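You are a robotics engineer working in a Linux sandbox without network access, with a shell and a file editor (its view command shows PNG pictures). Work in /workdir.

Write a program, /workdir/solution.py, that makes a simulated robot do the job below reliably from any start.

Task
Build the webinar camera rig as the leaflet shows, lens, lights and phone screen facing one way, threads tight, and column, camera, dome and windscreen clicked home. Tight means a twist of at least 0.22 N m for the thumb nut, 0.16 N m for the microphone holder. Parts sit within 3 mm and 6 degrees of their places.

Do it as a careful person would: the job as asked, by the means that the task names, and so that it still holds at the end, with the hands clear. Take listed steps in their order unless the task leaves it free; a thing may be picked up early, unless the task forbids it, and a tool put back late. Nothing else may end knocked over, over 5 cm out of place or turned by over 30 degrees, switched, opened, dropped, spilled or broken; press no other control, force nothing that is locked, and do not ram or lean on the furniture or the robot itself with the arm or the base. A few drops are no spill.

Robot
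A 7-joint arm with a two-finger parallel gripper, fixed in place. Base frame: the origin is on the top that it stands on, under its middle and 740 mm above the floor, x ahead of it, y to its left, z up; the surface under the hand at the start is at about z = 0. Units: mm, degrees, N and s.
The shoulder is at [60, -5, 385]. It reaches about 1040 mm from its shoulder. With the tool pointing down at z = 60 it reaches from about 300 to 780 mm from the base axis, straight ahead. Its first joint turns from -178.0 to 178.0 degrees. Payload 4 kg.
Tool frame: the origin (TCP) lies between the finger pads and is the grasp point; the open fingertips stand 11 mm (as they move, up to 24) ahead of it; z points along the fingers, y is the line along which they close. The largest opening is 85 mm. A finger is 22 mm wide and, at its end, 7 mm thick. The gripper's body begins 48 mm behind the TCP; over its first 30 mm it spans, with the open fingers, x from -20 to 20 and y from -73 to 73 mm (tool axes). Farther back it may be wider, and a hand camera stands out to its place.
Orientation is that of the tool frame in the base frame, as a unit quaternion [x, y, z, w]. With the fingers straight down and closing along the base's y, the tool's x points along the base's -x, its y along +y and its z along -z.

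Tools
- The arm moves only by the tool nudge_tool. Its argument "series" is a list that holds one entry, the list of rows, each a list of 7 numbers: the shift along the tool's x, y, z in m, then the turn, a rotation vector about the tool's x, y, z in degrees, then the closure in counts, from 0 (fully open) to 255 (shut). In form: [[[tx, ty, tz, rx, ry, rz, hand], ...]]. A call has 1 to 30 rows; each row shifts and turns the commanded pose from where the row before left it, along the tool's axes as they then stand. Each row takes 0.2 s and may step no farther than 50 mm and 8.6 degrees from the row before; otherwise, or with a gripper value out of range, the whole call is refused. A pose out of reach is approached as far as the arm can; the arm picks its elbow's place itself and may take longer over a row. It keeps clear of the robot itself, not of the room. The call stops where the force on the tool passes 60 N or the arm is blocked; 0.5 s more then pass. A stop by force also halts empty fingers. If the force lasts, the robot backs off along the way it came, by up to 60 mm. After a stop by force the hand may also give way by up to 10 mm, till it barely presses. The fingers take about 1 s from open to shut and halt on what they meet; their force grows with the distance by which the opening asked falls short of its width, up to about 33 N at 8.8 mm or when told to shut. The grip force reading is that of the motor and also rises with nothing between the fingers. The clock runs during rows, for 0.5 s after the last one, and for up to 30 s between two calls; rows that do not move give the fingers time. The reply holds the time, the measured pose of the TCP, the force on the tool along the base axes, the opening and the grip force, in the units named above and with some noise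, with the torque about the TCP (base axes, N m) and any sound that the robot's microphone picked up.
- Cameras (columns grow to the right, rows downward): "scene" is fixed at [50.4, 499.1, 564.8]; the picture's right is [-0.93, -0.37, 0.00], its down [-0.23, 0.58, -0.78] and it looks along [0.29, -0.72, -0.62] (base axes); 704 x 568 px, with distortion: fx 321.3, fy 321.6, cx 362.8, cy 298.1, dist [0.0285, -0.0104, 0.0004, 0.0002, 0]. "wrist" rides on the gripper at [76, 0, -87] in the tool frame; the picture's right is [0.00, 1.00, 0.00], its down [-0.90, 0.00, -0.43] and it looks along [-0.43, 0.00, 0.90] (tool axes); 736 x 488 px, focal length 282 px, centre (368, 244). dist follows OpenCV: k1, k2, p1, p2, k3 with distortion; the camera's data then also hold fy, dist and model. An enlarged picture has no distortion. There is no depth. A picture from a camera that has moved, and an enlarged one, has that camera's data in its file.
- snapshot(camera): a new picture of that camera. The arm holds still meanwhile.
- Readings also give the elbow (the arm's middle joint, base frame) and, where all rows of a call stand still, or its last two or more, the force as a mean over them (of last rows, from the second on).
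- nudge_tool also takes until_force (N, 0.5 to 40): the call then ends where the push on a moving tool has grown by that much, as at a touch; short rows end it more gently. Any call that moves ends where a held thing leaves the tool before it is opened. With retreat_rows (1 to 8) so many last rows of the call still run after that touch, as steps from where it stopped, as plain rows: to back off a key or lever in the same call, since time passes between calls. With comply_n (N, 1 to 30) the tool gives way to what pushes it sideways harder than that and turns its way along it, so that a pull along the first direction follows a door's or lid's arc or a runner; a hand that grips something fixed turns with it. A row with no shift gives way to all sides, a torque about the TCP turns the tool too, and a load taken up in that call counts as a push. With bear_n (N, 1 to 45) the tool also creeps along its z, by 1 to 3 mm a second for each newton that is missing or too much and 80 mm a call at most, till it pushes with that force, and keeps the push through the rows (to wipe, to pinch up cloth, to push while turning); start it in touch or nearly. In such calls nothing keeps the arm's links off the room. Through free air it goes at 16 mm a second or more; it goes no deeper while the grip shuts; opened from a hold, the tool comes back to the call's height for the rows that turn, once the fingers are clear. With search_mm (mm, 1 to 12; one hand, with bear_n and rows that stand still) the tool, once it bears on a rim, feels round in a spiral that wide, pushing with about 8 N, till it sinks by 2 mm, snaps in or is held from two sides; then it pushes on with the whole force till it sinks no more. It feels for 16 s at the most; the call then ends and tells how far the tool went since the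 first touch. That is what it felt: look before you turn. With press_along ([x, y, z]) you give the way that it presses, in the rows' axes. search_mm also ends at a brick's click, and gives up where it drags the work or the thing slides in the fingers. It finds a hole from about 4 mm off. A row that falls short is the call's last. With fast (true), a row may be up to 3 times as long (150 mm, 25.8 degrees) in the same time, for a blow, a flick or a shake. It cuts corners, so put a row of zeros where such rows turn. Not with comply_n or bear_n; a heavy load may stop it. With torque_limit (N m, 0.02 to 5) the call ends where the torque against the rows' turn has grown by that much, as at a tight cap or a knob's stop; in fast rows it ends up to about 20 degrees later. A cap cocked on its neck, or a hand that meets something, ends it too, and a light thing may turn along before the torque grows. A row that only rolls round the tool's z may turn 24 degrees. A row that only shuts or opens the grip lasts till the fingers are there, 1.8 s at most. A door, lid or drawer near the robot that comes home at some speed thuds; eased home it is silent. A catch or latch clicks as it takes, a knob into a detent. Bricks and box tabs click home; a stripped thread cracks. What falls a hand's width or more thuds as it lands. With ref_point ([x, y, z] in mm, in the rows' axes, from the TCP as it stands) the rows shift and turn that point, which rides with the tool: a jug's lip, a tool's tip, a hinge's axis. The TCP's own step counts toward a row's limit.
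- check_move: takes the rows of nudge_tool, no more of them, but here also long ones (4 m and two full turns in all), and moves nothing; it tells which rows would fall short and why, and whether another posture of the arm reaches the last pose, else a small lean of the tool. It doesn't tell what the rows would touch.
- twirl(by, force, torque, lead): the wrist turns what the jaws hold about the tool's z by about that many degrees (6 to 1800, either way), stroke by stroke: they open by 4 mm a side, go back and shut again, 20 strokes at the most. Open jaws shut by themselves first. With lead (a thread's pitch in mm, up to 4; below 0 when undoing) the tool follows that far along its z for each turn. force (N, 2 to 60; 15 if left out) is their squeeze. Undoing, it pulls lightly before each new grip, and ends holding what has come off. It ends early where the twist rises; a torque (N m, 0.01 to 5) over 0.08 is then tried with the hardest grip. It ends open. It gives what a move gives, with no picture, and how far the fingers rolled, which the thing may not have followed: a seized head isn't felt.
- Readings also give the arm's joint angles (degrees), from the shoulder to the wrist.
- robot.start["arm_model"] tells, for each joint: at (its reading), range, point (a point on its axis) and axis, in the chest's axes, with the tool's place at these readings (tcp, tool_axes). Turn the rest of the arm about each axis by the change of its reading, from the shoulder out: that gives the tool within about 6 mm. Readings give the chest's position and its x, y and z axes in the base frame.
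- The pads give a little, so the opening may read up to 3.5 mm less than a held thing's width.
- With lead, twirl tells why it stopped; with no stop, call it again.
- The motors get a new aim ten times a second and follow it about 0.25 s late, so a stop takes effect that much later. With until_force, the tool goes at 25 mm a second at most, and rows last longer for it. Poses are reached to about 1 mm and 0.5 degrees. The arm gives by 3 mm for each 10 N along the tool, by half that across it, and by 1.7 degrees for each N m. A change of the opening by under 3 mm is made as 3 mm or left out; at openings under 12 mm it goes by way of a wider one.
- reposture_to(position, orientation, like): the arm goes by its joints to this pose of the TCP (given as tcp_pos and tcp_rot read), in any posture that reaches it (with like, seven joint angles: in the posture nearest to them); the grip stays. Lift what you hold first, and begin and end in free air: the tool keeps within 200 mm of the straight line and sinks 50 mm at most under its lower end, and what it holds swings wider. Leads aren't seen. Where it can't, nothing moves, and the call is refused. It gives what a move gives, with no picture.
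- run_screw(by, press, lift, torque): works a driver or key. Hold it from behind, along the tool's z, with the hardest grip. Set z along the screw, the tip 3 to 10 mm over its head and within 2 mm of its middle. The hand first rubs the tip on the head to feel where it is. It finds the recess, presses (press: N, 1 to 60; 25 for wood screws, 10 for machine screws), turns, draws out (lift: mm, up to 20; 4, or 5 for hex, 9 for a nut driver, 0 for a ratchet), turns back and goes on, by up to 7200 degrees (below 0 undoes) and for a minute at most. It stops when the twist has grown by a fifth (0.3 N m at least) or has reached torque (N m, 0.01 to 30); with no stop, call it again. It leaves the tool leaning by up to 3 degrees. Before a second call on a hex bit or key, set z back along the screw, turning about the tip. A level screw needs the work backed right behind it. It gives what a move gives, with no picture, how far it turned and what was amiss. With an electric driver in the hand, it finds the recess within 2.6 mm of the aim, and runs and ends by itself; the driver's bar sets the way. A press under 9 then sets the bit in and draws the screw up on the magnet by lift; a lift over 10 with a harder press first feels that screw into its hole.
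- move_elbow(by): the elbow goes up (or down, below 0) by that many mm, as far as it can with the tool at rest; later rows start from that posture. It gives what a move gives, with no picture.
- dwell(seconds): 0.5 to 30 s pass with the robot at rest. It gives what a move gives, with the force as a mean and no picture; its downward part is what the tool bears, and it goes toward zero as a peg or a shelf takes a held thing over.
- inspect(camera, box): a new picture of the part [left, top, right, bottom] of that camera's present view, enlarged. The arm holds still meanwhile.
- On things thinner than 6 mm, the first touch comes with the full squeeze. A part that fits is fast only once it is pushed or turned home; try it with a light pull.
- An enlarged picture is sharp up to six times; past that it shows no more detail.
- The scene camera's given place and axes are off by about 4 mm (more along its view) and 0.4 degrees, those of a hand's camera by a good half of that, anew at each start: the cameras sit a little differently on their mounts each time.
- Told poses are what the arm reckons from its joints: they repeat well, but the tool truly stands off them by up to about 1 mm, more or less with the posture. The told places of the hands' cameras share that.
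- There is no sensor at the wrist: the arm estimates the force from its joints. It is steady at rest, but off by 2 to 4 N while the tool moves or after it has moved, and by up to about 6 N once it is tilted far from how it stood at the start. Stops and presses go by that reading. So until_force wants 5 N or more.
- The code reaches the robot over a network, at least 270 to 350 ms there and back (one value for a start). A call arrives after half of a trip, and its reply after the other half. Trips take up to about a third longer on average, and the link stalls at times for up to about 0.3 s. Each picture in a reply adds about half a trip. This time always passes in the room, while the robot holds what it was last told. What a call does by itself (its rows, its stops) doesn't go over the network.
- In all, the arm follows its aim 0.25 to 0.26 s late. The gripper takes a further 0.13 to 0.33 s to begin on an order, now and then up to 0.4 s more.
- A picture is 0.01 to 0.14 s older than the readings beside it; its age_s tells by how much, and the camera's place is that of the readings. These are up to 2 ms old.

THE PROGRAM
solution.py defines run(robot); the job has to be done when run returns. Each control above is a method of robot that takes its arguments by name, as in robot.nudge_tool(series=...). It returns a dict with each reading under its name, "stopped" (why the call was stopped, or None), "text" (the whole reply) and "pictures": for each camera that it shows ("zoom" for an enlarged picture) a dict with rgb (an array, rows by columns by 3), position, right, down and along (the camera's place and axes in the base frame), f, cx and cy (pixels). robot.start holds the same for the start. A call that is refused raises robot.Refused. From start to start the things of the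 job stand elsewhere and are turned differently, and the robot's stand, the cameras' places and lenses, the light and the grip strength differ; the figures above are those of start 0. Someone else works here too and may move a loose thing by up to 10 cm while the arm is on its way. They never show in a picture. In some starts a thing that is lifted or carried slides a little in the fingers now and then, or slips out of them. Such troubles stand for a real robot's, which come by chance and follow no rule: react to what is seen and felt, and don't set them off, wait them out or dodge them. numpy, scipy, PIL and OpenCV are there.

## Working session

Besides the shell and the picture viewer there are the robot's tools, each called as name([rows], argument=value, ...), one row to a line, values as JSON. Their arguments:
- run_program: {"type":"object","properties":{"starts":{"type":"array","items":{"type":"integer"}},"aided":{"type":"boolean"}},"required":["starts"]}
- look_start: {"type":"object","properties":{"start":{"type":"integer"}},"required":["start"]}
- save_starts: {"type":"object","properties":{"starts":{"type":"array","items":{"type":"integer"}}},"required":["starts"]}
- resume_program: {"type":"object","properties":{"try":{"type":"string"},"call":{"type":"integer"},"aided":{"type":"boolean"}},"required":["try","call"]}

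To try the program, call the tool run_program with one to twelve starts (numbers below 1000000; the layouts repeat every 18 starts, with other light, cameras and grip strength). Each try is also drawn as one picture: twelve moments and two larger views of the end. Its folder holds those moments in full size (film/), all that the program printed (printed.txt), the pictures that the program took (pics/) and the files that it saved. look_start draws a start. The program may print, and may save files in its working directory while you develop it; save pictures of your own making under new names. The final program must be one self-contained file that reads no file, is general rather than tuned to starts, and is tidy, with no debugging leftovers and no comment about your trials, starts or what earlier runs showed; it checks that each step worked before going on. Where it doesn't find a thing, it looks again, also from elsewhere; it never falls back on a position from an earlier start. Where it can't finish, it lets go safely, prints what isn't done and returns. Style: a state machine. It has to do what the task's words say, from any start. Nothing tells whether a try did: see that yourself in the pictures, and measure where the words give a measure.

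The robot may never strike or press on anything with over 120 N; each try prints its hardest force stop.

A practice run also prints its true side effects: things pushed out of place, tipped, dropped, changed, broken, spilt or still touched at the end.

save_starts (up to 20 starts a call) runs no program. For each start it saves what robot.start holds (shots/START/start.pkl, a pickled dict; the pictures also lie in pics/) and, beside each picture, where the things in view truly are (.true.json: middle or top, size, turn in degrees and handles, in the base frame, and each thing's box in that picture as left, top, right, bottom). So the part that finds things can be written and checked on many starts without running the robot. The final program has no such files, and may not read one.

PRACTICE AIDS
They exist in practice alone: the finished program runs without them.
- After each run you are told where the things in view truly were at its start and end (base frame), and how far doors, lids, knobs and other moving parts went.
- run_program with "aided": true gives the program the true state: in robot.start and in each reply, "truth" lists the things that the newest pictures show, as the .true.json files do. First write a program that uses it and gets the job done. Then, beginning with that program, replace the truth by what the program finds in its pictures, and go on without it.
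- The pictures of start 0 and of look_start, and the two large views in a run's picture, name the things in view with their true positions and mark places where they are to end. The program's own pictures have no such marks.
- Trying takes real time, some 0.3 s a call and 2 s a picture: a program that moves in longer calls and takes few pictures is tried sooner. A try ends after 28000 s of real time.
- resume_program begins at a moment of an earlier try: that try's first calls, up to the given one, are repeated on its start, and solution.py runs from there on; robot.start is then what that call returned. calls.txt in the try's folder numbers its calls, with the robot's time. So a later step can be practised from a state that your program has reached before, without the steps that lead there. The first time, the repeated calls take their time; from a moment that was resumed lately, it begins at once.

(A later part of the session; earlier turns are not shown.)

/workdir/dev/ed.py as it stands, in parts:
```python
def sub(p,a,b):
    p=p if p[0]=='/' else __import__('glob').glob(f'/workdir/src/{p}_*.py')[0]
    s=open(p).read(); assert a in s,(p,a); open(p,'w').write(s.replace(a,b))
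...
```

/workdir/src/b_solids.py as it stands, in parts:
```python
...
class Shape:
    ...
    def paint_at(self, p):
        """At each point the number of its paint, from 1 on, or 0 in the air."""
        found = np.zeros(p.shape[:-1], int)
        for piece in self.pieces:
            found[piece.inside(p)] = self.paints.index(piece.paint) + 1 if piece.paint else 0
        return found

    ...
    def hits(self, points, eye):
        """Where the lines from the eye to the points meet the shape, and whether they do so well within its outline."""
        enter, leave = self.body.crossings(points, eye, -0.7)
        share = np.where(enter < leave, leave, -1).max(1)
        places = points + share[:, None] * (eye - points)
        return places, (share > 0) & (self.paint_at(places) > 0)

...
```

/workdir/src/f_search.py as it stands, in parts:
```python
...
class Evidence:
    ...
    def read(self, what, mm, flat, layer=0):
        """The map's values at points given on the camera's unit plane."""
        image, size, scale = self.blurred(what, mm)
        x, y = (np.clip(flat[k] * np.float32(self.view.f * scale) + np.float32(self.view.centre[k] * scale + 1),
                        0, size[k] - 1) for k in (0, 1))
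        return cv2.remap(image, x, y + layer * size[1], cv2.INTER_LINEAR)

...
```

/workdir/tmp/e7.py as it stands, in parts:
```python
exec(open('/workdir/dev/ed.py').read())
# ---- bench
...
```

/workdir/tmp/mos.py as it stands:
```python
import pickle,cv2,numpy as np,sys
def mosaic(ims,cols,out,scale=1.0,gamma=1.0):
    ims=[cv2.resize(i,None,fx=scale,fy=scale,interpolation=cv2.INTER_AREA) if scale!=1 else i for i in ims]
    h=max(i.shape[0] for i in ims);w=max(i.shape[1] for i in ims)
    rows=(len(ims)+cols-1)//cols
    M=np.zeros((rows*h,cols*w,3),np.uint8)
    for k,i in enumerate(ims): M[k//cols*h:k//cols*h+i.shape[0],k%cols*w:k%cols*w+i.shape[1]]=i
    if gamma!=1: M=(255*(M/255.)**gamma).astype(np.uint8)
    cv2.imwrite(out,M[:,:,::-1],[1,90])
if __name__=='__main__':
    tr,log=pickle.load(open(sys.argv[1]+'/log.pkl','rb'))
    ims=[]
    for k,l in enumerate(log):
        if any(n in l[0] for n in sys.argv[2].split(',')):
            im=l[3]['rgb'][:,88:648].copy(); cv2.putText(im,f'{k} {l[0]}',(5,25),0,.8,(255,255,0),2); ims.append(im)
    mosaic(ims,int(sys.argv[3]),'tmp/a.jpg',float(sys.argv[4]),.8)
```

```bash
cd /workdir && cat src/n_builder.py; cat dev/trace.py
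```

```text
# ------------------------------------------------------------ state machine

class Builder:
    """Each state is a method that does one thing, checks it and returns the next state."""

    PATIENCE = {"setbacks": 12, "moves": 12, "clearings": 2, "aims": 6, "searches": 3, "screwings": 4, "presses": 3}

    def __init__(self, robot):
        self.arm = Arm(robot)
        self.bench = Bench(self.arm)
        self.rig = {"base": self.bench.base}
        self.step = self.part = self.move = self.held = None
        self.clearing = self.stuck = False
        self.tries = collections.Counter()

    def run(self, state):
        while state:
            try:
                state = state()
            except Trouble as trouble:
                print(f"{self.step.name if self.step else 'survey'}: {trouble}")
                self.stuck = isinstance(trouble, NoWay)
                state = self.recover if state != self.finish else None

    def may_try(self, what):
        self.tries[self.step, what] += 1
        return self.tries[self.step, what] <= self.PATIENCE[what]

    # ---- what is where

    def goals(self):
        """Where every part is to end, going by the parts that are built in already."""
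        goals = {name: thing.pose for name, thing in self.rig.items()}
        for step in STEPS:
            goals.setdefault(step.name, goals[step.on] @ step.place)
        return goals

    def seat(self):
        return self.goals()[self.step.name]

    def loose(self):
        return [t for t in self.bench.parts if t not in self.rig.values()]

    def planner(self, part, step):
        goals = self.goals()
        coming = [(SHAPES[s.kind], goals[s.name]) for s in STEPS[:STEPS.index(step)] if s.name not in self.rig]
        return Planner(self.arm, self.bench, part, step, goals[step.name], coming)

    def turn_of(self, part):
        """The last step that is still to come for a part of this kind."""
        return [step for step in STEPS if step.kind == part.kind and step.name not in self.rig][-1]

    def bystanders(self):
        """The loose parts that may be put out of the way."""
        return [t for t in self.loose() if t is not self.part and t.pose is not None and not t.racked
                and self.tries[self.turn_of(t), "clearings"] < self.PATIENCE["clearings"]]

    def clear(self, part):
        self.part, self.step, self.clearing = part, self.turn_of(part), True
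        self.may_try("clearings")
        return self.find

    def destination(self):
        """Where the held part is to go, turned as planned."""
        return self.seat() @ self.move.end_spin if self.move.final else self.move.end

    def in_hand(self):
        return self.arm.tool @ self.held

    def height(self):
        """How far the held part is over its destination."""
        return (self.in_hand() - self.destination())[2, 3]

    def carrying(self, held):
        self.held, self.arm.load = held, None if held is None else (self.part.shape, held)

    def check_grip(self):
        self.part.last_seen = apply(self.in_hand(), self.part.shape.middle)
        if self.arm.opening < 0.5 * self.move.width - 1:
            self.carrying(None)
            self.arm.entered = False
            raise Trouble("the part has slipped out")

    def see_held(self, view=None):
        """Finds out how the part sits in the fingers."""
        arm, shape = self.arm, self.part.shape
        self.check_grip()
        view = view or arm.photograph(apply(self.in_hand(), shape.box(10)))
        evidence = self.bench.evidence([view], self.part.last_seen)[0]
        self.carrying(inverse(view.tool) @ fit_held(shape, self.in_hand(), evidence, self.move.askew))

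    # ---- states: choosing and fetching

    def survey(self):
        self.bench.survey()
        return self.choose

    def choose(self):
        self.step, self.clearing = next((step for step in STEPS if step.name not in self.rig), None), False
        if self.step is None:
            return self.finish
        self.part = min((t for t in self.loose() if t.kind == self.step.kind),
                        key=lambda t: np.inf if t.pose is None else np.linalg.norm(t.middle - self.seat()[:3, 3]))
        for other in self.bystanders():
            if self.planner(other, self.turn_of(other)).will_be_in_the_way():
                return self.clear(other)
        return self.find

    def find(self):
        part, bench = self.part, self.bench
        if part.pose is None:
            bench.look_for(part)
        if part.pose is not None and not part.views and not part.racked:
            bench.examine(part)
        if part.pose is None:
            raise Trouble("the part isn't to be seen")
        part.searches = 0
        return self.plan

    def plan(self):
        if not self.may_try("moves"):
            return self.finish
        self.bench.follow_leaflet()
        planner = self.planner(self.part, self.step)
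        self.move = planner.clear_away() if self.clearing else planner.onward()
        if self.move is None and not self.clearing and (other := planner.hindrance(self.bystanders())):
            return self.clear(other)
        self.move = self.move or planner.haul()
        if self.move is None and self.clearing:
            return self.choose
        if self.move is None:
            self.part.doubt()
            raise Trouble("there is no way to take the part")
        return self.reach

    def reach(self):
        arm, part, move = self.arm, self.part, self.move
        grasp = move.start_spin @ move.grasp
        tool = part.pose @ grasp
        arm.grip(move.width + 2 * move.slack)
        if not arm.travel(tool @ BACK, self.bench.room(), [tool, moved(tool, LIFT * Z)]):
            part.shun(move)
            raise NoWay("no clear way to the part")
        if not self.bench.confirm(part, arm.photograph(part.frame(8))):
            part.doubt()
            raise Trouble("the part has moved")
        tool = part.pose @ grasp
        arm.enter(tool)
        if np.linalg.norm(arm.tool[:3, 3] - tool[:3, 3]) > 2.5:
            part.shun(move)
            part.doubt()
            raise Trouble("the hand met something on its way in")
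        return self.take

    def take(self):
        arm, part, move = self.arm, self.part, self.move
        arm.grip(0)
        part.doubt()
        if not (0.5 if move.askew else 0.7) * move.width - 2 < arm.opening < move.width + 4:
            part.shun(move)
            raise Trouble(f"the fingers closed to {arm.opening:.1f} mm")
        move.start = part.pose @ move.start_spin
        held = inverse(arm.tool) @ move.start
        self.carrying(held if move.askew else squeezed(held, move.grasp))
        part.pose, part.clicked, part.tight = None, False, False
        over_seat = np.linalg.norm((move.start - self.seat())[:2, 3]) < 10
        lifted = moved(arm.tool, max(LIFT, over_seat * (self.step.depth + HOVER)) * Z)
        arm.straight(lifted, mm=5, until_force=14)
        if lifted[2, 3] - arm.tool[2, 3] > 5:
            part.pose = self.in_hand()
            self.carrying(None)
            part.shun(move)
            raise Trouble("the part is stuck")
        self.see_held()
        return self.carry

    def bring(self, goal, rise):
        """Takes the held part to some height over a pose, if there is a way."""
        tool = goal @ inverse(self.held)
        return self.arm.travel(moved(tool, (rise + 6) * Z), self.bench.room(), [tool, tool @ BACK])

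    def carry(self):
        """Goes to the planned place, with the part turned as planned or in any other way that is as good."""
        move, planner = self.move, self.planner(self.part, self.step)
        clear = self.step.rest + 3 if move.final else 1
        poses = moved(self.destination(), clear * Z) @ spins(self.part.kind)
        for T in itertools.islice(planner.placings(self.held, poses, move.end_slack, 1.5 * (np.arange(len(poses)) > 0)), 4):
            T = moved(T, -clear * Z)
            if self.bring(T, self.step.depth + HOVER if move.final else REST_RISE):
                move.end, move.end_spin = T, pose(self.seat()[:3, :3].T @ T[:3, :3])
                return self.align if move.final else self.put_down
        raise Trouble("no clear way with the part")

    def set_down(self):
        """Goes to some free place with a part that can't get where it was meant to."""
        move = self.move
        self.part.shun(move)
        self.see_held()
        move.final, move.end_slack = False, 5
        for move.end in itertools.islice(self.planner(self.part, self.step).set_downs(self.held, move.end_slack), 8):
            if self.bring(move.end, REST_RISE):
                return self.put_down
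        raise NoWay("no place to put the part down")

    def swerves(self, tool):
        """Whether a pose is too far from the tool's to go there without planning the way."""
        return np.linalg.norm((tool - self.arm.tool)[:2, 3]) > 12 or turn_between(tool, self.arm.tool) > 10

    def put_down(self):
        arm = self.arm
        self.see_held()
        tool = self.move.end @ inverse(self.held)
        if self.swerves(tool):
            return self.carry if self.may_try("aims") else self.finish
        arm.settle(moved(tool, REST_RISE * Z), 0.5, 1)
        arm.straight(moved(tool, -3 * Z), mm=2, until_force=5)
        self.check_grip()
        arm.ease_off()
        return self.let_go

    # ---- states: building in

    def align(self):
        arm, step = self.arm, self.step
        for _ in range(3):
            site = apply(self.seat(), CORNERS * (28, 28, 8) + Z * min(step.depth, 20))
            view = arm.photograph(np.vstack([site, apply(self.in_hand(), self.part.shape.box(4))]), tiles=2)
            self.see_held(view)
            self.bench.track(self.rig.values(), view, site.mean(0), (self.part.shape, self.in_hand()))
            target = moved(self.destination(), (step.depth + 3) * Z)
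            if self.swerves(target @ inverse(self.held)):
                return self.carry if self.may_try("aims") else self.set_down
            near = np.linalg.norm((target - self.in_hand())[:2, 3]) < 1 and turn_between(target, self.in_hand()) < 1.5
            arm.settle(target @ inverse(self.held))
            if near:
                break
        return self.insert

    def insert(self):
        arm, step = self.arm, self.step
        arm.sounds.clear()
        arm.straight(moved(self.destination() @ inverse(self.held), -3 * Z), mm=2.5, until_force=7)
        for options in ({}, {"search_mm": 3.5}):
            if self.height() > step.rest + 2.5:
                arm.bear(PLAIN_PUSH, **options)
        self.check_grip()
        if self.height() < min(step.rest + 4.5, step.depth - 1.5):
            if step.click and "snap" not in arm.sounds:
                arm.bear(CLICK_PUSH, rows=15)
            self.part.clicked = "snap" in arm.sounds
            arm.ease_off()
            return self.let_go
        arm.straight(moved(arm.tool, (step.depth + HOVER - self.height()) * Z), mm=5, until_force=15)
        if not self.may_try("searches"):
            raise Trouble("the part doesn't go in")
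        return self.align

    def let_go(self):
        arm, part = self.arm, self.part
        part.pose, part.offered = self.in_hand(), self.move.final
        self.carrying(None)
        arm.grip(self.move.width + 2 * self.move.end_slack)
        arm.leave()
        return self.check if self.move.final else self.choose if self.clearing else self.find

    def check(self):
        """Looks how the part sits, and at what is still to be done to it."""
        part, step = self.part, self.step
        seat = nearest_spin(part.kind, self.seat(), part.pose)
        if not self.bench.look_at_seat(part, seat, step.depth):
            part.doubt()
            raise Trouble("the part isn't on its seat")
        aside, height, lean = misfit(part.shape, seat, part.pose)
        entered = aside < 2.5 and lean < 5 and height < max(step.rest + 5, step.depth - 4)
        if entered and step.twist and (not part.tight or height > 2.2) and self.may_try("screwings"):
            return self.screw
        if entered and not step.twist and (height > 2.5 or step.click > part.clicked) and self.may_try("presses"):
            return self.press
        if not entered or height > 2.5:
            part.offered = False
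            raise Trouble(f"the part sits {aside:.1f} mm aside, {height:.1f} mm high and {lean:.1f} degrees askew")
        self.bench.settle(part, seat)
        part.pose = part.pose @ inverse(seat) @ self.seat()
        self.rig[step.name] = part
        return self.choose

    def from_above(self, point, opening):
        """Brings the fingers, pointing down, over a point."""
        arm, room = self.arm, self.bench.room()
        arm.grip(opening)
        for tool in downward_tools(arm, room, point):
            if arm.travel(tool @ BACK, room, [tool]):
                return tool
        raise NoWay("no clear way from above")

    def screw(self):
        arm, part, pinch = self.arm, self.part, HANDLING[self.part.kind][2][0]
        reach_down = min(pinch.size[2] - 1.5, 24)
        point = apply(part.pose, part.shape.middle * Z) * (1, 1, 0) + Z * (
            part.pose[2, 3] + part.shape.high[2] - reach_down + fingertip(pinch.width))
        tool = self.from_above(point, pinch.width + 10)
        arm.enter(tool)
        arm.settle(tool)
        for _ in range(4):
            stop = arm.twirl(1.4 * self.step.twist)
            if stop:
                break
        part.tight = "twist" in stop
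        arm.grip(pinch.width + 10)
        arm.leave()
        return self.check

    def press(self):
        arm, part = self.arm, self.part
        tool = self.from_above(apply(part.pose, part.shape.high * Z) + fingertip(0) * Z, 0)
        arm.sounds.clear()
        arm.enter(moved(tool, -3 * Z))
        arm.bear((CLICK_PUSH if self.step.click else PLAIN_PUSH) + 4 * self.tries[self.step, "presses"], rows=20)
        part.clicked = "snap" in arm.sounds or self.tries[self.step, "presses"] > 1
        arm.leave()
        return self.check

    # ---- states: when something goes wrong, and the end

    def recover(self):
        arm = self.arm
        if not self.may_try("setbacks"):
            return self.finish
        if self.held is not None:
            arm.glide([arm.tool] * 3)
            self.check_grip()
        elif arm.entered:
            arm.grip(max(arm.opening, self.move.width) + 2 * self.move.slack)
            arm.leave()
        if self.step is None:
            return self.survey
        if self.stuck:
            arm.withdraw(self.bench.room())
        return self.set_down if self.held is not None else self.check if self.part.offered else self.find

    def finish(self):
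        arm, missing = self.arm, [step.name for step in STEPS if step.name not in self.rig]
        print("Not done: " + ", ".join(missing) if missing else "The rig is built.")
        if self.held is not None:
            arm.straight(moved(arm.tool, -arm.tool[2, 3] * Z), mm=5, until_force=5)
            self.carrying(None)
            arm.grip(self.move.width + 2 * self.move.slack)
        if arm.entered:
            arm.leave()
        if self.bench.base.pose is not None:
            arm.withdraw(self.bench.room())


def run(robot):
    builder = Builder(robot)
    builder.run(builder.survey)


# ---- practice-only tracing
import pickle,time,os,json,resource
np.set_printoptions(precision=1,suppress=True,linewidth=200)
_log=open('o.txt','w');_n=[0,0]
def P(*x): _log.write(' '.join(f'{v:.2f}' if isinstance(v,(float,np.floating)) else str(v) for v in x)+'\n');_log.flush()
_print=print
def print(*x): P('!!',*x);_print(*x)
def _d(A,B):
    "B relative to A in world axes"
    return f"{(B-A)[:3,3]}{Rotation.from_matrix(B[:3,:3]@A[:3,:3].T).as_rotvec(degrees=True)}"
def _ov(name,view,items):
    k=2 if view.size.max()<500 else 1
    im=(255*(view.rgb/255.)**.7).astype(np.uint8).copy()
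    for sh,T in items:
        idx=edges_in_view(sh,T,view,[i for i in items if i[1] is not T],most=3000)
        for u in view.project(apply(T,sh.edge[idx]))[0]: cv2.circle(im,(int(u[0]*16),int(u[1]*16)),16,(0,255,0),-1,cv2.LINE_AA,4)
    _n[1]+=1;cv2.imwrite(f'v{_n[1]:03d}_{name}.jpg',im[:,:,::-1],[1,88])
    c=view.told;pickle.dump((dict(rgb=cv2.imencode('.jpg',view.rgb,[1,97])[1],position=c[:3,3],right=c[:3,0],down=c[:3,1],along=c[:3,2],f=view.f,cx=view.centre[0]+.5,cy=view.centre[1]+.5),view.tool,view.opening,view.mount.error,[([k for k in SHAPES if SHAPES[k] is s][0],T) for s,T in items]),open(f'v{_n[1]:03d}.pkl','wb'))
    return _n[1]
def _h(rep):
    s=_S[0]
    return f"h={s.height()+rep['tcp_pos'][2]-s.arm.tool[2,3]:.1f}" if s.held is not None else f"z={rep['tcp_pos'][2]}"
_S=[None]
class Spy:
    def __init__(s,r): s.r=r;s.start=r.start;s.Refused=r.Refused
    def __getattr__(s,name):
        def f(**k):
            if time.time()-_t0>_LIMIT: raise TimeoutError
            rep=getattr(s.r,name)(**k);_n[0]+=1
            if name not in('inspect','snapshot'):
                o={a:b for a,b in k.items() if a not in('series','position','orientation','like','press_along')}
                extra=[l for l in rep['text'].split('\n') if l.strip() and l.split(':')[0].strip(' 0123456789') not in _KEYS]
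                if extra or rep['stopped'] or 'bear_n' in o or name=='twirl':
                    st=(rep['stopped'] or '').replace('the force on the tool changed by as much as was asked; the commanded pose now lies on the row\'s line, as far along as the tool got','TOUCH').replace('; the commanded pose is now the measured one','').replace('it sank and bears again, or is held from two sides','SANK').replace('stopped in ','')
                    P(f"   #{_n[0]} {name[:6]}{list(o.values()) if name!='twirl' else ''} t={rep['time_s']:.0f} {_h(rep)} F={rep['ft_force']}",st,' | '.join(extra).replace('the tool went since the first touch','went')[:250])
            return rep
        return f
_KEYS={"joints allow a turn about the tool's z of",'stopped','stopped in row','time_s','tcp_pos','tcp_rot','ft_force','torque','opening','gripper_force','joint angles','elbow','chest position','chest axes','mean force'}
def _wrap(cls,name,after):
    old=getattr(cls,name)
    def f(s,*a,**k):
        pre=dict(s.__dict__);pre['poses']={id(x):x.pose for x in a if isinstance(x,Thing)};pre['support']=s.seat() if cls is Builder and s.step else None
        r=None
        try: r=old(s,*a,**k);return r
        finally:
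            try: after(s,pre,r,*a)
            except Exception as e: P('trace error',name,repr(e))
    f.__name__=name;setattr(cls,name,f)
def _brd(b,t): return f"{apply(inverse(b.board),t.middle).round()} tilt {angle(t.pose[:3,2],Z):.0f}" if t.pose is not None else 'LOST'
_wrap(Bench,'identify',lambda b,p,r,seen:P('found',[(t.kind[:4],round(float(getattr(t,'merit',0)),2)) for t in b.parts]))
def _pk(v):
    c=v.told;return (dict(rgb=cv2.imencode('.jpg',v.rgb,[1,97])[1],position=c[:3,3],right=c[:3,0],down=c[:3,1],along=c[:3,2],f=v.f,cx=v.centre[0]+.5,cy=v.centre[1]+.5),v.tool)
_wrap(Bench,'take_stock',lambda b,p,r,seen,wide:pickle.dump(({z:[_pk(v) for v in vs] for z,vs in seen.items()},[_pk(v) for v in wide],p['board']),open('survey.pkl','wb')))
def _ex(b,p,r,t):
    P('  examine',t.kind,t.merit,_brd(b,t),_d(p['poses'][id(t)],t.pose) if t.pose is not None else '',[_ov('exam_'+t.kind,v,[(t.shape,t.pose)]) for v in t.views])
_wrap(Bench,'examine',_ex)
_wrap(Bench,'confirm',lambda b,p,r,t,v:P('  confirm',r,t.merit,_d(p['poses'][id(t)],t.pose),_ov('conf_'+t.kind,v,[(t.shape,t.pose)])))
_wrap(Bench,'follow_leaflet',lambda b,p,r:_lf.append(b.leaflet.pose) or len(_lf)>1 and _lf[-2] is not _lf[-1] and P('  LEAFLET moved',_d(*_lf[-2:])));_lf=[]
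_wrap(Bench,'look_for',lambda b,p,r,t:P('  look_for',t.kind,getattr(t,'merit',0),_brd(b,t)))
def _pl(s,p,r):
    m=s.move
    if m: P('  plan','final' if m.final else 'haul' if m.askew else 'rest',m.cost,f"tilt {angle((m.start@m.grasp)[:3,2],-Z):.0f}>{angle((m.end@m.grasp)[:3,2],-Z):.0f} w {m.width:.1f} slack {m.slack} at {m.grasp[:3,3]}",'' if m.final else apply(inverse(s.bench.board),m.end[:3,3]),'cpu',round(time.process_time()))
_wrap(Builder,'plan',_pl)
_fit=fit_held;_last=[None,0]
def fit_held(shape,T,e,*a):
    r=_fit(shape,T,e,*a);_last[:]=e.view,agreement(shape,r,[e.view]);return r
def _sh(s,p,r,view=None):
    if s.held is not None:
        items=[(s.part.shape,_last[0].tool@s.held)]+([(t.shape,t.pose) for t in s.rig.values()] if view else [])
        c=s.part.shape.middle;A,B=p['held']@shift(*c),s.held@shift(*c)
        P('  held',_last[1],'op',s.arm.opening,_d(A,B) if np.linalg.norm((A-B)[:3,3])>.7 or turn_between(A,B)>1.2 else '',_ov('held_'+s.part.kind,_last[0],items))
_wrap(Builder,'see_held',_sh)
_wrap(Builder,'align',lambda s,p,r:r and P('  aligned: seat moved',(s.seat()-p['support'])[:3,3],'off',_d(s.destination(),s.in_hand())))
_wrap(Builder,'insert',lambda s,p,r:r and P('  inserted',_d(s.destination(),s.in_hand()),s.arm.sounds or ''))
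def _las(b,p,r,t,seat,depth):
    P('  seat',r,t.merit,_d(seat,t.pose),[_ov('seat_'+t.kind,v,[(t.shape,t.pose)]) for v in (t.views if r else _pics[-3:])])
_wrap(Bench,'look_at_seat',_las)
_photo=Arm.photograph;_pics=[]
def _ph(s,*a,**k):
    _pics[:]=_pics[-3:]+[_photo(s,*a,**k)];return _pics[-1]
Arm.photograph=_ph
def _save(s,p,r):
    P('==',('clear ' if s.clearing else '')+(s.step.name if s.step else 'end'),'call',_n[0],'base',_d(s.bench.board@BASE_ON_BOARD,s.bench.base.pose),'t',s.arm.reply['time_s'],'cpu',round(time.process_time()),'real',round(time.time()-_t0),'MB',resource.getrusage(0).ru_maxrss//1024)
    b=s.bench;things=[b.base,b.leaflet]+b.parts
    pickle.dump((b.board,b.cast,s.arm.mount.error,[(t.pose,t.clicked,t.racked) for t in things],{k:things.index(t) for k,t in s.rig.items()},s.arm.closure),open(f'state{_n[0]}.pkl','wb'))
_wrap(Builder,'choose',_save)
_t0=time.time();_LIMIT=4200
def run(robot):
    s=Builder(Spy(robot));state=s.survey;_S[0]=s
    if robot.start['time_s']>1:
        b=s.bench;things=[b.base,b.leaflet]+b.parts;path=open('/workdir/dev/resume.txt').read().strip()
        b.board,b.cast,e,L,rig,s.arm.closure=pickle.load(open(path,'rb'));s.arm.mount.set(e);_n[0]=int(path.split('state')[-1][:-4])
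        for t,l in zip(things,L): t.pose,t.clicked,t.racked=l
        s.rig={k:things[i] for k,i in rig.items()};state=s.choose
        st0=pickle.load(open('/workdir/shots/0/start.pkl','rb'));robot.start.setdefault('pictures',{}).setdefault('wrist',st0['pictures']['wrist'])
    try: s.run(state)
    except Exception:
        import traceback;P(traceback.format_exc());_print('CRASH')
```

```bash
cd /workdir && cat tmp/h0.py; echo ------; cat tmp/h2.py; echo ------; cat tmp/h3.py; echo -----; cat dev/lib.py; cat dev/log.sh; ls runs | tail -8; nproc; free -m
```

```text
exec(open('/workdir/dev/lib.py').read())
import os
from scipy.spatial import cKDTree
def sequences(run):
    d=f'/workdir/runs/{run.replace("_","_start")}';names=sorted(os.path.basename(f)[1:-4] for f in glob.glob(d+'/v*.jpg'));seqs=[]
    for nm in names:
        n,what,kind=nm.split('_');n=int(n)
        if what=='conf': seqs.append([run,kind,n,[]])
        elif what=='held': seqs[-1][3].append(n)
    return [s for s in seqs if s[3]]
def first_prior(run,kind,c,h):
    vc,ic=load_v(run,c);vh,ih=load_v(run,h)
    T=ic[0][1];lift=30
    if kind in('diffuser','phone') and np.linalg.norm(T[2,3]-8)<3 and T[2,2]>.99:
        top=apply(T,SHAPES[kind].high*Z);yaw=np.degrees(np.arctan2(T[1,0],T[0,0]));T=shift(top[0],top[1],8)@turn(Z,yaw)
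    held=inverse(moved(vh.tool,-lift*Z))@T
    ax=held[1,:3];k=np.abs(ax).argmax()
    if not SHAPES[kind].round and abs(ax[k])>.99:
        c=apply(held,SHAPES[kind].middle);held=turned_about(held,c,swing(held[:3,k]*np.sign(ax[k]),Y))
    held=moved(held,(apply(ih and inverse(vh.tool)@ih[0][1],SHAPES[kind].middle)-apply(held,SHAPES[kind].middle))*Y)
    return held
def dd(A,B,c):
    A,B=A@shift(*c),B@shift(*c)
    return np.r_[(B-A)[:3,3],Rotation.from_matrix(B[:3,:3]@A[:3,:3].T).as_rotvec(degrees=True)]
RUNS=['017_%d'%s for s in range(36,42)]
------
exec(open('/workdir/tmp/h0.py').read())
def cands(shape,T,e):
    view, axes = e.view, e.view.tool[:3, :3]
    pads, closing = apply(view.tool, 10 * Z), axes[:, 1]
    down = unit(closing * closing[2] - Z + 0.05 * axes[:, 2])
    pivot = apply(inverse(T), pads)
    stay=refine(shape,T,[view],(1.5,1,.7),leeway([.5,.4,.5],[1,1,1],axes),pivot=pivot)
    starts = [T] + [moved(T, mm * down) for mm in (3, 6, 10, -3)]
    starts += [turned_about(T, pads, np.radians(degrees) * closing) for degrees in (6, -6, 14, -14)]
    prior=leeway([2,.4,2],[1.5,5,1.5],axes)
    return [stay]+[refine(shape,refine(shape,S,[view],(4,2.5,1.5),prior,pivot=pivot,most=150),[view],(1,.7),prior,pivot=pivot) for S in starts]
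out=[]
for r in sys.argv[1].split(','):
  for run,kind,c,hs in sequences('017_'+r):
    if kind in('diffuser','phone'): hs=hs[:3]
    held=first_prior(run,kind,c,hs[0]);sh=SHAPES[kind]
    for h in hs[:4]:
        v,it=load_v(run,h);T=v.tool@held;e=Evidence(v,np.zeros(3),np.linalg.norm(v.eye-apply(T,sh.middle)))
        C=cands(sh,T,e);t=time.time();A=np.array([e.account(sh,x) for x in C]);t=time.time()-t;b=A.argmax()
        d=dd(inverse(v.tool)@C[0],inverse(v.tool)@C[b],sh.middle);d0=dd(held,inverse(v.tool)@C[0],sh.middle)
        far=np.linalg.norm(d[:3])>1.2 or np.linalg.norm(d[3:])>2.5
        if far: print(run,kind,h,f'stay {A[0]:.0f} best {A[b]:.0f} agr {agreement(sh,C[0],[v]):.2f} {agreement(sh,C[b],[v]):.2f}',d.round(1),f'{t:.2f}s')
        held=inverse(v.tool)@(C[b] if A[b]>A[0]*1.15+8 else C[0])
------
exec(open('/workdir/tmp/h0.py').read())
ims=[]
for a in sys.argv[1:]:
    r,h=a.split(':');v,it=load_v('017_'+r,int(h));k,T=it[0];sh=SHAPES[k]
    e=Evidence(v,np.zeros(3),np.linalg.norm(v.eye-apply(T,sh.middle)));p,f=e.crests
    im=(255*(v.rgb/255.)**.6).astype(np.uint8)
    for u,w in zip(p,np.linalg.norm(f,axis=1)): cv2.circle(im,(int(u[0]),int(u[1])),1,(255*w,0,255*(1-w)),-1)
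    for u in v.project(apply(T,sh.edge[edges_in_view(sh,T,v,most=3000)]))[0]: cv2.circle(im,(int(u[0]),int(u[1])),2,(0,255,0),-1)
    s=min(480/im.shape[1],420/im.shape[0]);im=cv2.resize(im,None,fx=s,fy=s,interpolation=cv2.INTER_AREA);cv2.putText(im,f'{a} {e.account(sh,T):.0f} L{e.level}',(3,14),0,.5,(255,255,0));ims.append(im)
mosaic(ims,4,'/workdir/tmp/a.jpg')
-----
import glob,sys,pickle,json,time
sys.path.insert(0,'/workdir/tmp')
from mos import mosaic
for _f in sorted(glob.glob('/workdir/src/[a-y]_*.py')): exec(compile(open(_f).read(),_f,'exec'))
np.set_printoptions(precision=2,suppress=True,linewidth=170)
def overlay(view,items,crop=None,gamma=.7,size=None):
    im=(255*(view.rgb/255.)**gamma).astype(np.uint8).copy(); k=1;o=np.zeros(2)
    if crop is not None:
        sh,T=items[0]; uv=view.project(apply(T,sh.edge))[0]; c=(uv.max(0)+uv.min(0))/2; r=max(10,min(400,(uv.max(0)-uv.min(0)).max()/2*crop))
        k=size/(2*r);o=c-r; im=cv2.warpAffine(im,np.array([[k,0,-o[0]*k],[0,k,-o[1]*k]]),(size,size),flags=cv2.INTER_CUBIC)
    for sh,T in items:
        idx=edges_in_view(sh,T,view,most=3000)
        for u in (view.project(apply(T,sh.edge[idx]))[0]-o)*k: cv2.circle(im,(int(u[0]*16),int(u[1]*16)),14,(0,255,0),-1,cv2.LINE_AA,4)
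    return im
def dims_fit(items,mount,iters=(3,2,1.5,1.2,1,.8,.7,.6,.6),cal=True,free=True):
    """items: list of [name,T,views,prior]; fits poses, mount and the faces of the shapes"""
    def params(sh):
        out=[]
        for k,p in enumerate(sh.pieces):
            out+= [(k,a,s) for a in range(3) for s in (0,1)] if isinstance(p,Box) else [(k,a,i) for i in range(len(p.radii)) for a in 'rz']
        return out
    def basis(sh,pts):
        P=params(sh);D=np.zeros((len(pts),len(P),3))
        for j,(k,a,s) in enumerate(P):
            p=sh.pieces[k]
            if isinstance(p,Box):
                on=np.all((pts>p.low-1e-6)&(pts<p.high+1e-6),1)&(((np.abs(pts-p.low)<1e-6)|(np.abs(pts-p.high)<1e-6)).sum(1)>=2)
                D[on&(np.abs(pts[:,a]-(p.low,p.high)[s][a])<1e-6),j,a]=1
            else:
                q=apply(inverse(p.place),pts);r=np.hypot(q[:,0],q[:,1]);on=np.abs(r-np.interp(q[:,2],p.heights,p.radii))<1e-4
                on&=(q[:,2]>p.heights[0]-1e-6)&(q[:,2]<p.heights[-1]+1e-6)
                w=np.interp(q[:,2],p.heights,np.eye(len(p.radii))[s])*on
                d=unit(q*[1,1,0]) if a=='r' else np.tile(Z,(len(q),1))
                D[:,j]=w[:,None]*(d@p.place[:3,:3].T)
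        return D
    import copy
    names=sorted({i[0] for i in items});sh={n:copy.copy(SHAPES[n]) for n in names};D={n:basis(SHAPES[n],SHAPES[n].edge) for n in names}
    off={};N=6+6*len(items)
    for n in names: off[n]=N;N+=D[n].shape[1]
    x=np.zeros(N);T0=[i[1].copy() for i in items]
    for it,reach in enumerate(np.repeat(iters,2)):
        A=np.zeros((N,N));b=np.zeros(N);Pm=leeway(2.5,.3)*(1 if cal else 1e6);A[:6,:6]=Pm;b[:6]=-Pm@mount.error*cal
        for n in names:
            s=slice(off[n],off[n]+D[n].shape[1]);w=(1/1.5**2 if free and it>3 else 1e3);A[s,s]+=np.eye(D[n].shape[1])*w;b[s]-=x[s]*w
            sh[n].edge=SHAPES[n].edge+np.einsum('pjk,j->pk',D[n],x[s])
        for k,(n,T,views,prior) in enumerate(items):
            c=apply(T,sh[n].middle);s=slice(6+6*k,12+6*k)
            drift=np.r_[c-apply(T0[k],sh[n].middle),Rotation.from_matrix(T[:3,:3]@T0[k][:3,:3].T).as_rotvec()];A[s,s]+=prior;b[s]-=prior@drift
            for v in views:
                idx=edges_in_view(SHAPES[n],T,v,most=900)
                if len(idx)<6: continue
                J,g,w=edge_equations(sh[n],T,v,idx,reach,c);F=np.zeros((len(idx),N));F[:,s]=J
                pts=apply(T,sh[n].edge[idx]);R=v.camera[:3,:3];F[:,:3]=-J[:,:3]@R;F[:,3:6]=-np.cross(pts-v.eye,J[:,:3])@R
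                F[:,off[n]:off[n]+D[n].shape[1]]=np.einsum('pjk,pk->pj',D[n][idx],J[:,:3]@T[:3,:3])
                A+=F.T*w@F;b+=F.T@(w*g)
        d=np.linalg.solve(A,b);x+=d;mount.set(mount.error+d[:6])
        for k,i in enumerate(items): i[1]=nudged(i[1],apply(i[1],sh[i[0]].middle),d[6+6*k:12+6*k])
    dg=np.diag(A)
    if free:
      for n in names:
        P=params(SHAPES[n]);line=n+': '
        for k,p in enumerate(SHAPES[n].pieces):
            t=[]
            for j,(kk,a,s) in enumerate(P):
                if kk!=k: continue
                v=(p.low,p.high)[s][a] if isinstance(p,Box) else (p.radii if a=='r' else p.heights)[s]
                t.append(f'{v+x[off[n]+j]:.1f}' if dg[off[n]+j]>8 else f'({v:g})')
            line+=('B[' if isinstance(p,Box) else 'L[')+' '.join(t)+'] '
        print(line)
    print('mount',mount.error[:3],np.degrees(mount.error[3:]))
    return sh
def load_ov(n):
    st,L=pickle.load(open(f'/workdir/data/ov{n}.pkl','rb'));M=Mount();V=[View(p,T,85,M) for p,T in L]
    tr=json.load(open(f'/workdir/shots/{n}/pics/000_scene.true.json'))['things']
    cb=[t for t in tr if t['name']=='crossbar'][0]
    return st,V,M,shift(*cb['centre'][:2])@turn(Z,cb['yaw'])@shift(0,112),tr
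def load_v(run,n,mount=None):
    d=glob.glob(f'/workdir/runs/{run.replace("_","_start")}')[0]
    p,tool,op,err,items=pickle.load(open(f'{d}/v{n:03d}.pkl','rb'));p['rgb']=cv2.imdecode(p['rgb'],1)
    if mount is None: mount=Mount();mount.set(err)
    return View(p,tool,op,mount),items
#!/bin/bash
# usage: log.sh RUN_START [from-regex] [to-regex]
sed -n "/${2:-^}/,/${3:-NEVERMATCH}/p" /workdir/runs/${1/_/_start}/o.txt | grep -v -E "held 0.[789][0-9] op [0-9.]*  [0-9]*$|^found" | sed -E 's/\[ +/[/g; s/ +/ /g; s/-0\. /0 /g; s/-0\.\]/0]/g; s/ \]/]/g; s/\. / /g; s/\.\]/]/g; s/ MB [0-9]+//; s/, / /g; s/nudge_//' | sed -E "s#\|? ?stops so far.*##" | grep -v -E "^ #[0-9]+ \[[0-9]*\] t=[0-9]+ [hz]=[-0-9.]+ F=\[[^]]*\] *$" | cut -c1-${W:-170}
016_start34
016_start35
017_start36
017_start37
017_start38
017_start39
017_start40
017_start41
2
               total        used        free      shared  buff/cache   available
Mem:            3984         349        3435          13         433        3635
Swap:              0           0           0
```

```bash
cd /workdir && sed -i 's/(255\*w,0,255\*(1-w))/(float(255*w),0,float(255*(1-w)))/' tmp/h3.py && OMP_NUM_THREADS=1 timeout 300 python3 tmp/h3.py 41:5 41:16 41:31 38:35 36:78 36:79 36:97 37:87
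```

```text
(no output)
```

View /workdir/tmp/a.jpg

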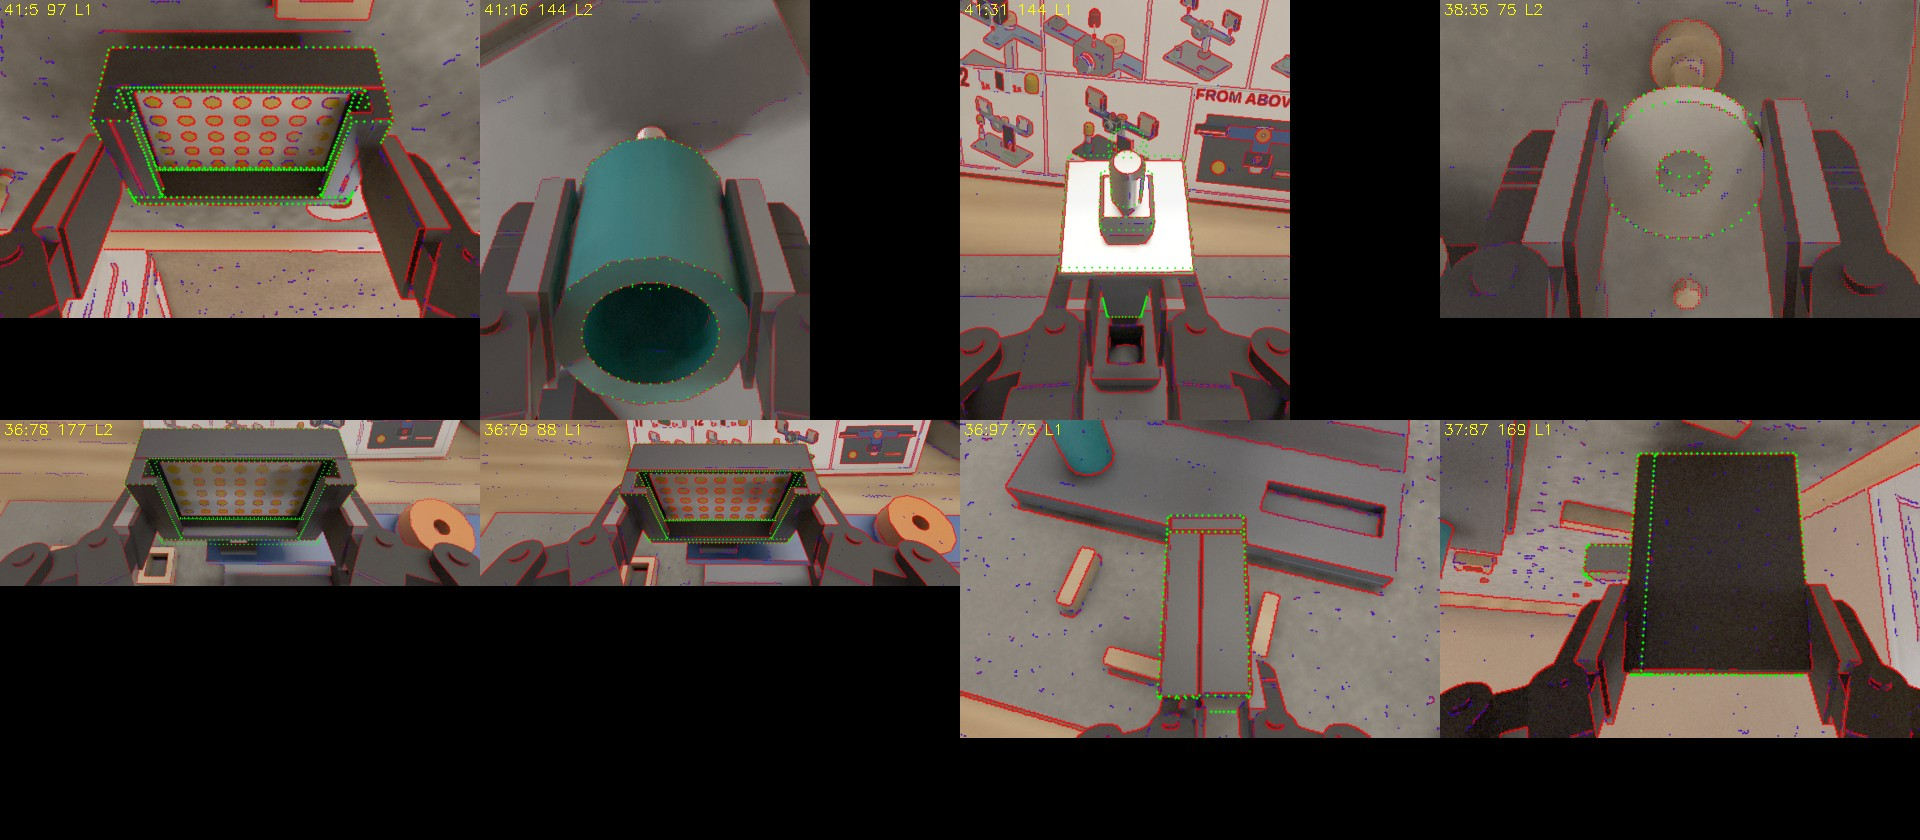

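```bash
cd /workdir && cat dev/ed.py && python3 - <<'E'
exec(open('/workdir/dev/ed.py').read())
sub('b','''        """Where the lines from the eye to the points meet the shape, and whether they do so well within its outline."""''','''        """Where the lines from the eye to the points meet the shape, and whether that is well within a plain face."""''')
sub('b','''        return places, (share > 0) & (self.paint_at(places) > 0)''','''        plain = [k + 1 for k, paint in enumerate(self.paints) if paint != "lamp"]
        return places, (share > 0) & np.isin(self.paint_at(places), plain)''')
E
sed -n '/def crossings/,/return/p' src/b_solids.py >/dev/null; (OMP_NUM_THREADS=1 timeout 560 python3 tmp/h2.py 36,37,38 > tmp/o1.txt & OMP_NUM_THREADS=1 timeout 560 python3 tmp/h2.py 39,40,41 > tmp/o2.txt; wait); cat tmp/o1.txt tmp/o2.txt | sed -E 's/ +/ /g; s/017_//' | cut -c1-110 | wc -l;  cat tmp/o1.txt tmp/o2.txt | sed -E 's/ +/ /g; s/017_//' | awk '$7-$5>4' | cut -c1-110
```

```text
def sub(p,a,b):
    p=p if p[0]=='/' else __import__('glob').glob(f'/workdir/src/{p}_*.py')[0]
    s=open(p).read(); assert a in s,(p,a); open(p,'w').write(s.replace(a,b))
def between(p,a,b,new):
    p=p if p[0]=='/' else __import__('glob').glob(f'/workdir/src/{p}_*.py')[0]
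    s=open(p).read(); i=s.index(a); j=s.index(b,i) if b else len(s); open(p,'w').write(s[:i]+new+s[j:])
126
36 column 18 stay 111 best 127 agr 0.57 0.69 [ 0.1 0. -2.7 0. -3.7 0. ] 0.09s
36 column 19 stay 118 best 143 agr 0.61 0.70 [ 1.4 -0. 1.5 0.1 1.8 -0. ] 0.09s
36 column 23 stay 127 best 134 agr 0.76 0.86 [ 1.1 -0.1 -3.6 0. -1.6 0.1] 0.09s
36 nut 46 stay 116 best 123 agr 0.76 0.82 [-1.4 0. 1.8 -0.2 -0.2 -0. ] 0.02s
36 camera 58 stay 107 best 125 agr 0.63 0.74 [ 0.8 0. -1.2 -0.1 -0.8 -0. ] 0.05s
36 camera 59 stay 71 best 112 agr 0.59 0.65 [ 0.6 0. -1. -0.1 4. -0.4] 0.04s
36 light 78 stay -50 best 376 agr 0.53 0.80 [ 0.9 -0.1 0.9 0.1 -4.5 0.2] 0.07s
36 light 79 stay -141 best 362 agr 0.43 0.77 [-5.7 0.1 2.3 -0.3 -0.8 -0.3] 0.06s
36 light 86 stay 149 best 196 agr 0.79 0.81 [-1. -0.4 1.4 -0. -0.4 0.1] 0.07s
36 light 92 stay 174 best 241 agr 0.71 0.85 [-0.8 -0.1 2.1 -0.8 0.3 -0.5] 0.06s
36 light 97 stay 18 best 203 agr 0.57 0.79 [-1.5 -1.6 2.7 2.2 -0.1 1. ] 0.05s
36 light 98 stay 208 best 225 agr 0.74 0.81 [ 0.6 0.3 -1.1 -0.3 0.2 -0.2] 0.05s
36 diffuser 103 stay 82 best 88 agr 0.82 0.79 [ 4.8 0.1 -1.3 0.1 4.6 -0.3] 0.02s
36 diffuser 108 stay 83 best 91 agr 0.82 0.82 [ 4.5 0. -1.7 -0.1 4.4 -0.1] 0.02s
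36 diffuser 109 stay 83 best 92 agr 0.82 0.82 [ 4.8 0.1 -1.5 0.1 4.9 -0.3] 0.02s
37 column 16 stay 100 best 132 agr 0.75 0.84 [-0.9 0.1 -1. -0.6 -1.1 -0.3] 0.05s
37 crossbar 21 stay 14 best 576 agr 0.79 0.91 [-1. 0. 0.8 0.6 0.1 -0.3] 0.18s
37 dome 60 stay 1 best 14 agr 0.50 0.51 [ 0.2 -0.2 -0.9 0.2 5.6 -2.5] 0.02s
37 dome 61 stay -9 best 9 agr 0.47 0.46 [ 0.8 0.2 -1. -0.3 11.1 -0.8] 0.02s
37 light 73 stay 168 best 174 agr 0.85 0.86 [ 0.2 -0. 0.5 0.5 2.6 0.5] 0.04s
37 light 87 stay -22 best 199 agr 0.63 0.83 [ 2.1 -0.3 3.6 0.6 -0.1 0.3] 0.06s
37 light 96 stay 36 best 41 agr 0.75 0.75 [ 0.7 0.1 -2.2 -0.2 -2.9 -0.2] 0.03s
37 light 108 stay -30 best 377 agr 0.46 0.71 [-1.3 0.2 -1.3 -0.5 1.6 1.6] 0.11s
37 diffuser 126 stay 83 best 88 agr 0.83 0.82 [ 4.5 -0. -1.7 -0.1 4.3 0.1] 0.02s
37 diffuser 132 stay 58 best 67 agr 0.66 0.68 [ 1.1 0.1 -8.2 -0. 2. -0. ] 0.03s
37 diffuser 133 stay 63 best 70 agr 0.71 0.78 [ 1.8 0.2 -10.7 0.2 1.7 -0.4] 0.02s
37 diffuser 134 stay 47 best 74 agr 0.54 0.64 [ 0.8 -0.3 -5.4 0.5 1.3 0.2] 0.02s
38 washer 35 stay 6 best 73 agr 0.30 0.69 [-0.6 0.1 -2.7 -0.9 0.8 -0. ] 0.02s
38 camera 51 stay 104 best 126 agr 0.70 0.60 [-0.7 -0.1 1. -0.3 4.4 -0.3] 0.05s
38 light 73 stay 248 best 274 agr 0.79 0.82 [-1.2 0.1 1.8 0.1 0.8 0. ] 0.07s
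38 light 79 stay 157 best 168 agr 0.82 0.88 [-1. -0.1 1.1 -0.1 -0.2 0.1] 0.06s
38 diffuser 90 stay 92 best 117 agr 0.85 0.76 [ 2.2 0.4 -5.8 -0.5 -0.8 -0.2] 0.03s
38 diffuser 91 stay 84 best 89 agr 0.87 0.86 [ 3.8 -0.1 2.5 -0.2 5.8 0.5] 0.02s
38 diffuser 96 stay 81 best 116 agr 0.83 0.77 [ 6.5 0.4 -3.2 -0.7 6.1 0. ] 0.03s
38 cradle 111 stay 291 best 325 agr 0.80 0.89 [-0.9 0.2 1.1 0.4 -0.3 0.5] 0.05s
38 cradle 112 stay 284 best 329 agr 0.79 0.89 [-0.8 0.2 1. 0.6 -0.5 0.6] 0.05s
38 cradle 135 stay 143 best 198 agr 0.81 0.79 [-0.7 0.1 0.9 0.2 -2.8 0.1] 0.05s
38 cradle 138 stay 128 best 145 agr 0.83 0.76 [-0.1 0.1 -0.6 1.4 -3.3 0.6] 0.04s
38 cradle 149 stay 32 best 147 agr 0.85 0.79 [-0.3 -0. 0.6 -0.4 -2.6 -0.2] 0.05s
38 cradle 179 stay 327 best 338 agr 0.80 0.81 [ 0.5 -0.1 -1.2 -0.4 -1.3 -0.3] 0.04s
38 cradle 180 stay 374 best 380 agr 0.81 0.87 [ 0.9 -0.1 -1.1 -0.4 0. -0.3] 0.04s
38 cradle 181 stay 358 best 378 agr 0.82 0.87 [ 1.1 -0. -1.3 -0.5 0.1 -0.4] 0.03s
38 cradle 182 stay 383 best 395 agr 0.82 0.69 [-0.3 0.3 -3.6 -1.5 -9. -1.3] 0.04s
39 camera 40 stay 111 best 143 agr 0.73 0.61 [-0.5 -0. 0.7 0.4 4.9 0.2] 0.05s
39 dome 47 stay 50 best 58 agr 0.82 0.84 [ 1.1 0. -1.6 0.1 0. -0.1] 0.02s
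39 diffuser 79 stay 90 best 99 agr 0.83 0.77 [ 5. -0.1 -1.4 -0.3 5.1 0.5] 0.03s
39 diffuser 80 stay 88 best 97 agr 0.83 0.83 [ 2.8 -0.1 2.2 -0.2 4.5 0.4] 0.02s
39 diffuser 81 stay 89 best 95 agr 0.85 0.76 [ 3.2 -0.1 -1.5 -0. 2.9 0.2] 0.02s
39 diffuser 96 stay 84 best 90 agr 0.85 0.86 [ 1.6 -0. -3.9 -0. -0.5 -0.1] 0.03s
39 diffuser 104 stay 52 best 59 agr 0.54 0.29 [-0.5 -0.7 13.6 1.7 -5.4 -0.1] 0.02s
39 diffuser 105 stay 52 best 59 agr 0.70 0.73 [-3.5 -0.1 -9.4 -0.1 -6.5 0.2] 0.02s
40 holder 4 stay 141 best 147 agr 0.84 0.86 [-0.8 -0. 0.9 -0. -0.1 -0.3] 0.02s
40 crossbar 22 stay 66 best 561 agr 0.80 0.90 [-0.9 0. 0.9 0.3 0.1 -0.1] 0.18s
40 nut 36 stay 107 best 112 agr 0.74 0.76 [-1.1 0. 1.6 -0.2 0.3 -0.1] 0.02s
40 light 83 stay 159 best 197 agr 0.75 0.88 [-0.7 0.3 0.1 -1.9 -1.2 -2.2] 0.05s
40 light 93 stay 168 best 199 agr 0.76 0.71 [-0.7 -0.1 0.4 -2. 0.2 -1.7] 0.05s
40 light 105 stay 230 best 263 agr 0.85 0.82 [-1.2 -0. 1.5 0. -0.2 0.1] 0.05s
40 light 106 stay 252 best 279 agr 0.83 0.79 [-1.1 -0. 1.4 0.1 -0.2 0.1] 0.06s
40 diffuser 115 stay 82 best 91 agr 0.81 0.77 [ 7.5 0.1 -4.3 -0.1 11.6 0.1] 0.03s
40 cradle 122 stay 321 best 329 agr 0.87 0.87 [ 0.7 -0. -1.2 -0. -1.9 0. ] 0.04s
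40 cradle 123 stay 278 best 285 agr 0.85 0.84 [ 0.8 -0. -1.8 0.1 -4.4 0.1] 0.04s
40 cradle 155 stay 362 best 373 agr 0.82 0.91 [-0.9 0. 1. 0. 0. 0. ] 0.05s
40 cradle 156 stay 366 best 378 agr 0.84 0.91 [-0.9 0. 0.9 -0. -0.2 -0. ] 0.05s
40 cradle 157 stay 348 best 364 agr 0.85 0.91 [-0.9 -0. 0.9 -0.2 -0.3 -0.2] 0.04s
40 cradle 167 stay 129 best 235 agr 0.74 0.83 [-0.5 0.2 1.2 0. -1.6 0.1] 0.02s
40 phone 182 stay -66 best 148 agr 0.15 0.33 [-0.5 1.8 2.3 -3.1 -0.4 -1.3] 0.04s
40 phone 197 stay 136 best 197 agr 0.67 0.65 [ 3.1 0.8 -2.2 -0.3 0.2 -0.1] 0.04s
40 phone 198 stay 123 best 144 agr 0.60 0.58 [-0.9 -0. -0.9 -0.1 -0.1 -0.2] 0.03s
41 light 5 stay -188 best 99 agr 0.34 0.45 [ 0.4 -0.4 5.3 0.7 -0.4 0.5] 0.12s
41 light 6 stay 37 best 66 agr 0.45 0.43 [-1.3 0.6 -1.2 -1.7 -3.1 -1. ] 0.12s
41 column 10 stay 76 best 107 agr 0.66 0.62 [-1.9 -0.3 -4.6 1.3 -5.6 0.2] 0.10s
41 holder 16 stay -11 best 145 agr 0.33 0.82 [ 0.8 0. -3.6 -0.3 1.3 0. ] 0.02s
41 column 31 stay -97 best 24 agr 0.33 0.55 [-4.1 0.1 6.8 1.2 0.4 -0.5] 0.05s
41 column 32 stay 35 best 118 agr 0.48 0.58 [-4. 1.1 4.7 -1.4 -0.4 -0.8] 0.05s
41 nut 53 stay 106 best 113 agr 0.78 0.81 [-1.4 0. 1.7 -0. -0.3 -0. ] 0.02s
41 camera 62 stay 137 best 146 agr 0.74 0.69 [-0.6 -0.3 1.1 0.6 0.6 0.4] 0.05s
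41 camera 63 stay 70 best 109 agr 0.74 0.61 [-0.3 -0.1 0.6 0. 4.9 0.2] 0.04s
41 light 77 stay 232 best 270 agr 0.73 0.85 [-0.8 -0.1 1.2 1. -0.5 0.9] 0.08s
41 light 78 stay 134 best 190 agr 0.76 0.85 [-0.8 -0. 1.1 0.7 0.2 0.5] 0.07s
41 diffuser 98 stay 76 best 89 agr 0.78 0.75 [10.9 -0.4 -2.7 -0.2 17.6 1.1] 0.02s
41 diffuser 103 stay 84 best 117 agr 0.80 0.78 [ 5.3 -0.2 -3.6 0.8 4.3 -0.1] 0.03s
41 diffuser 129 stay 65 best 77 agr 0.80 0.78 [22.1 0.4 -4.8 -0.5 23. 0. ] 0.02s
```

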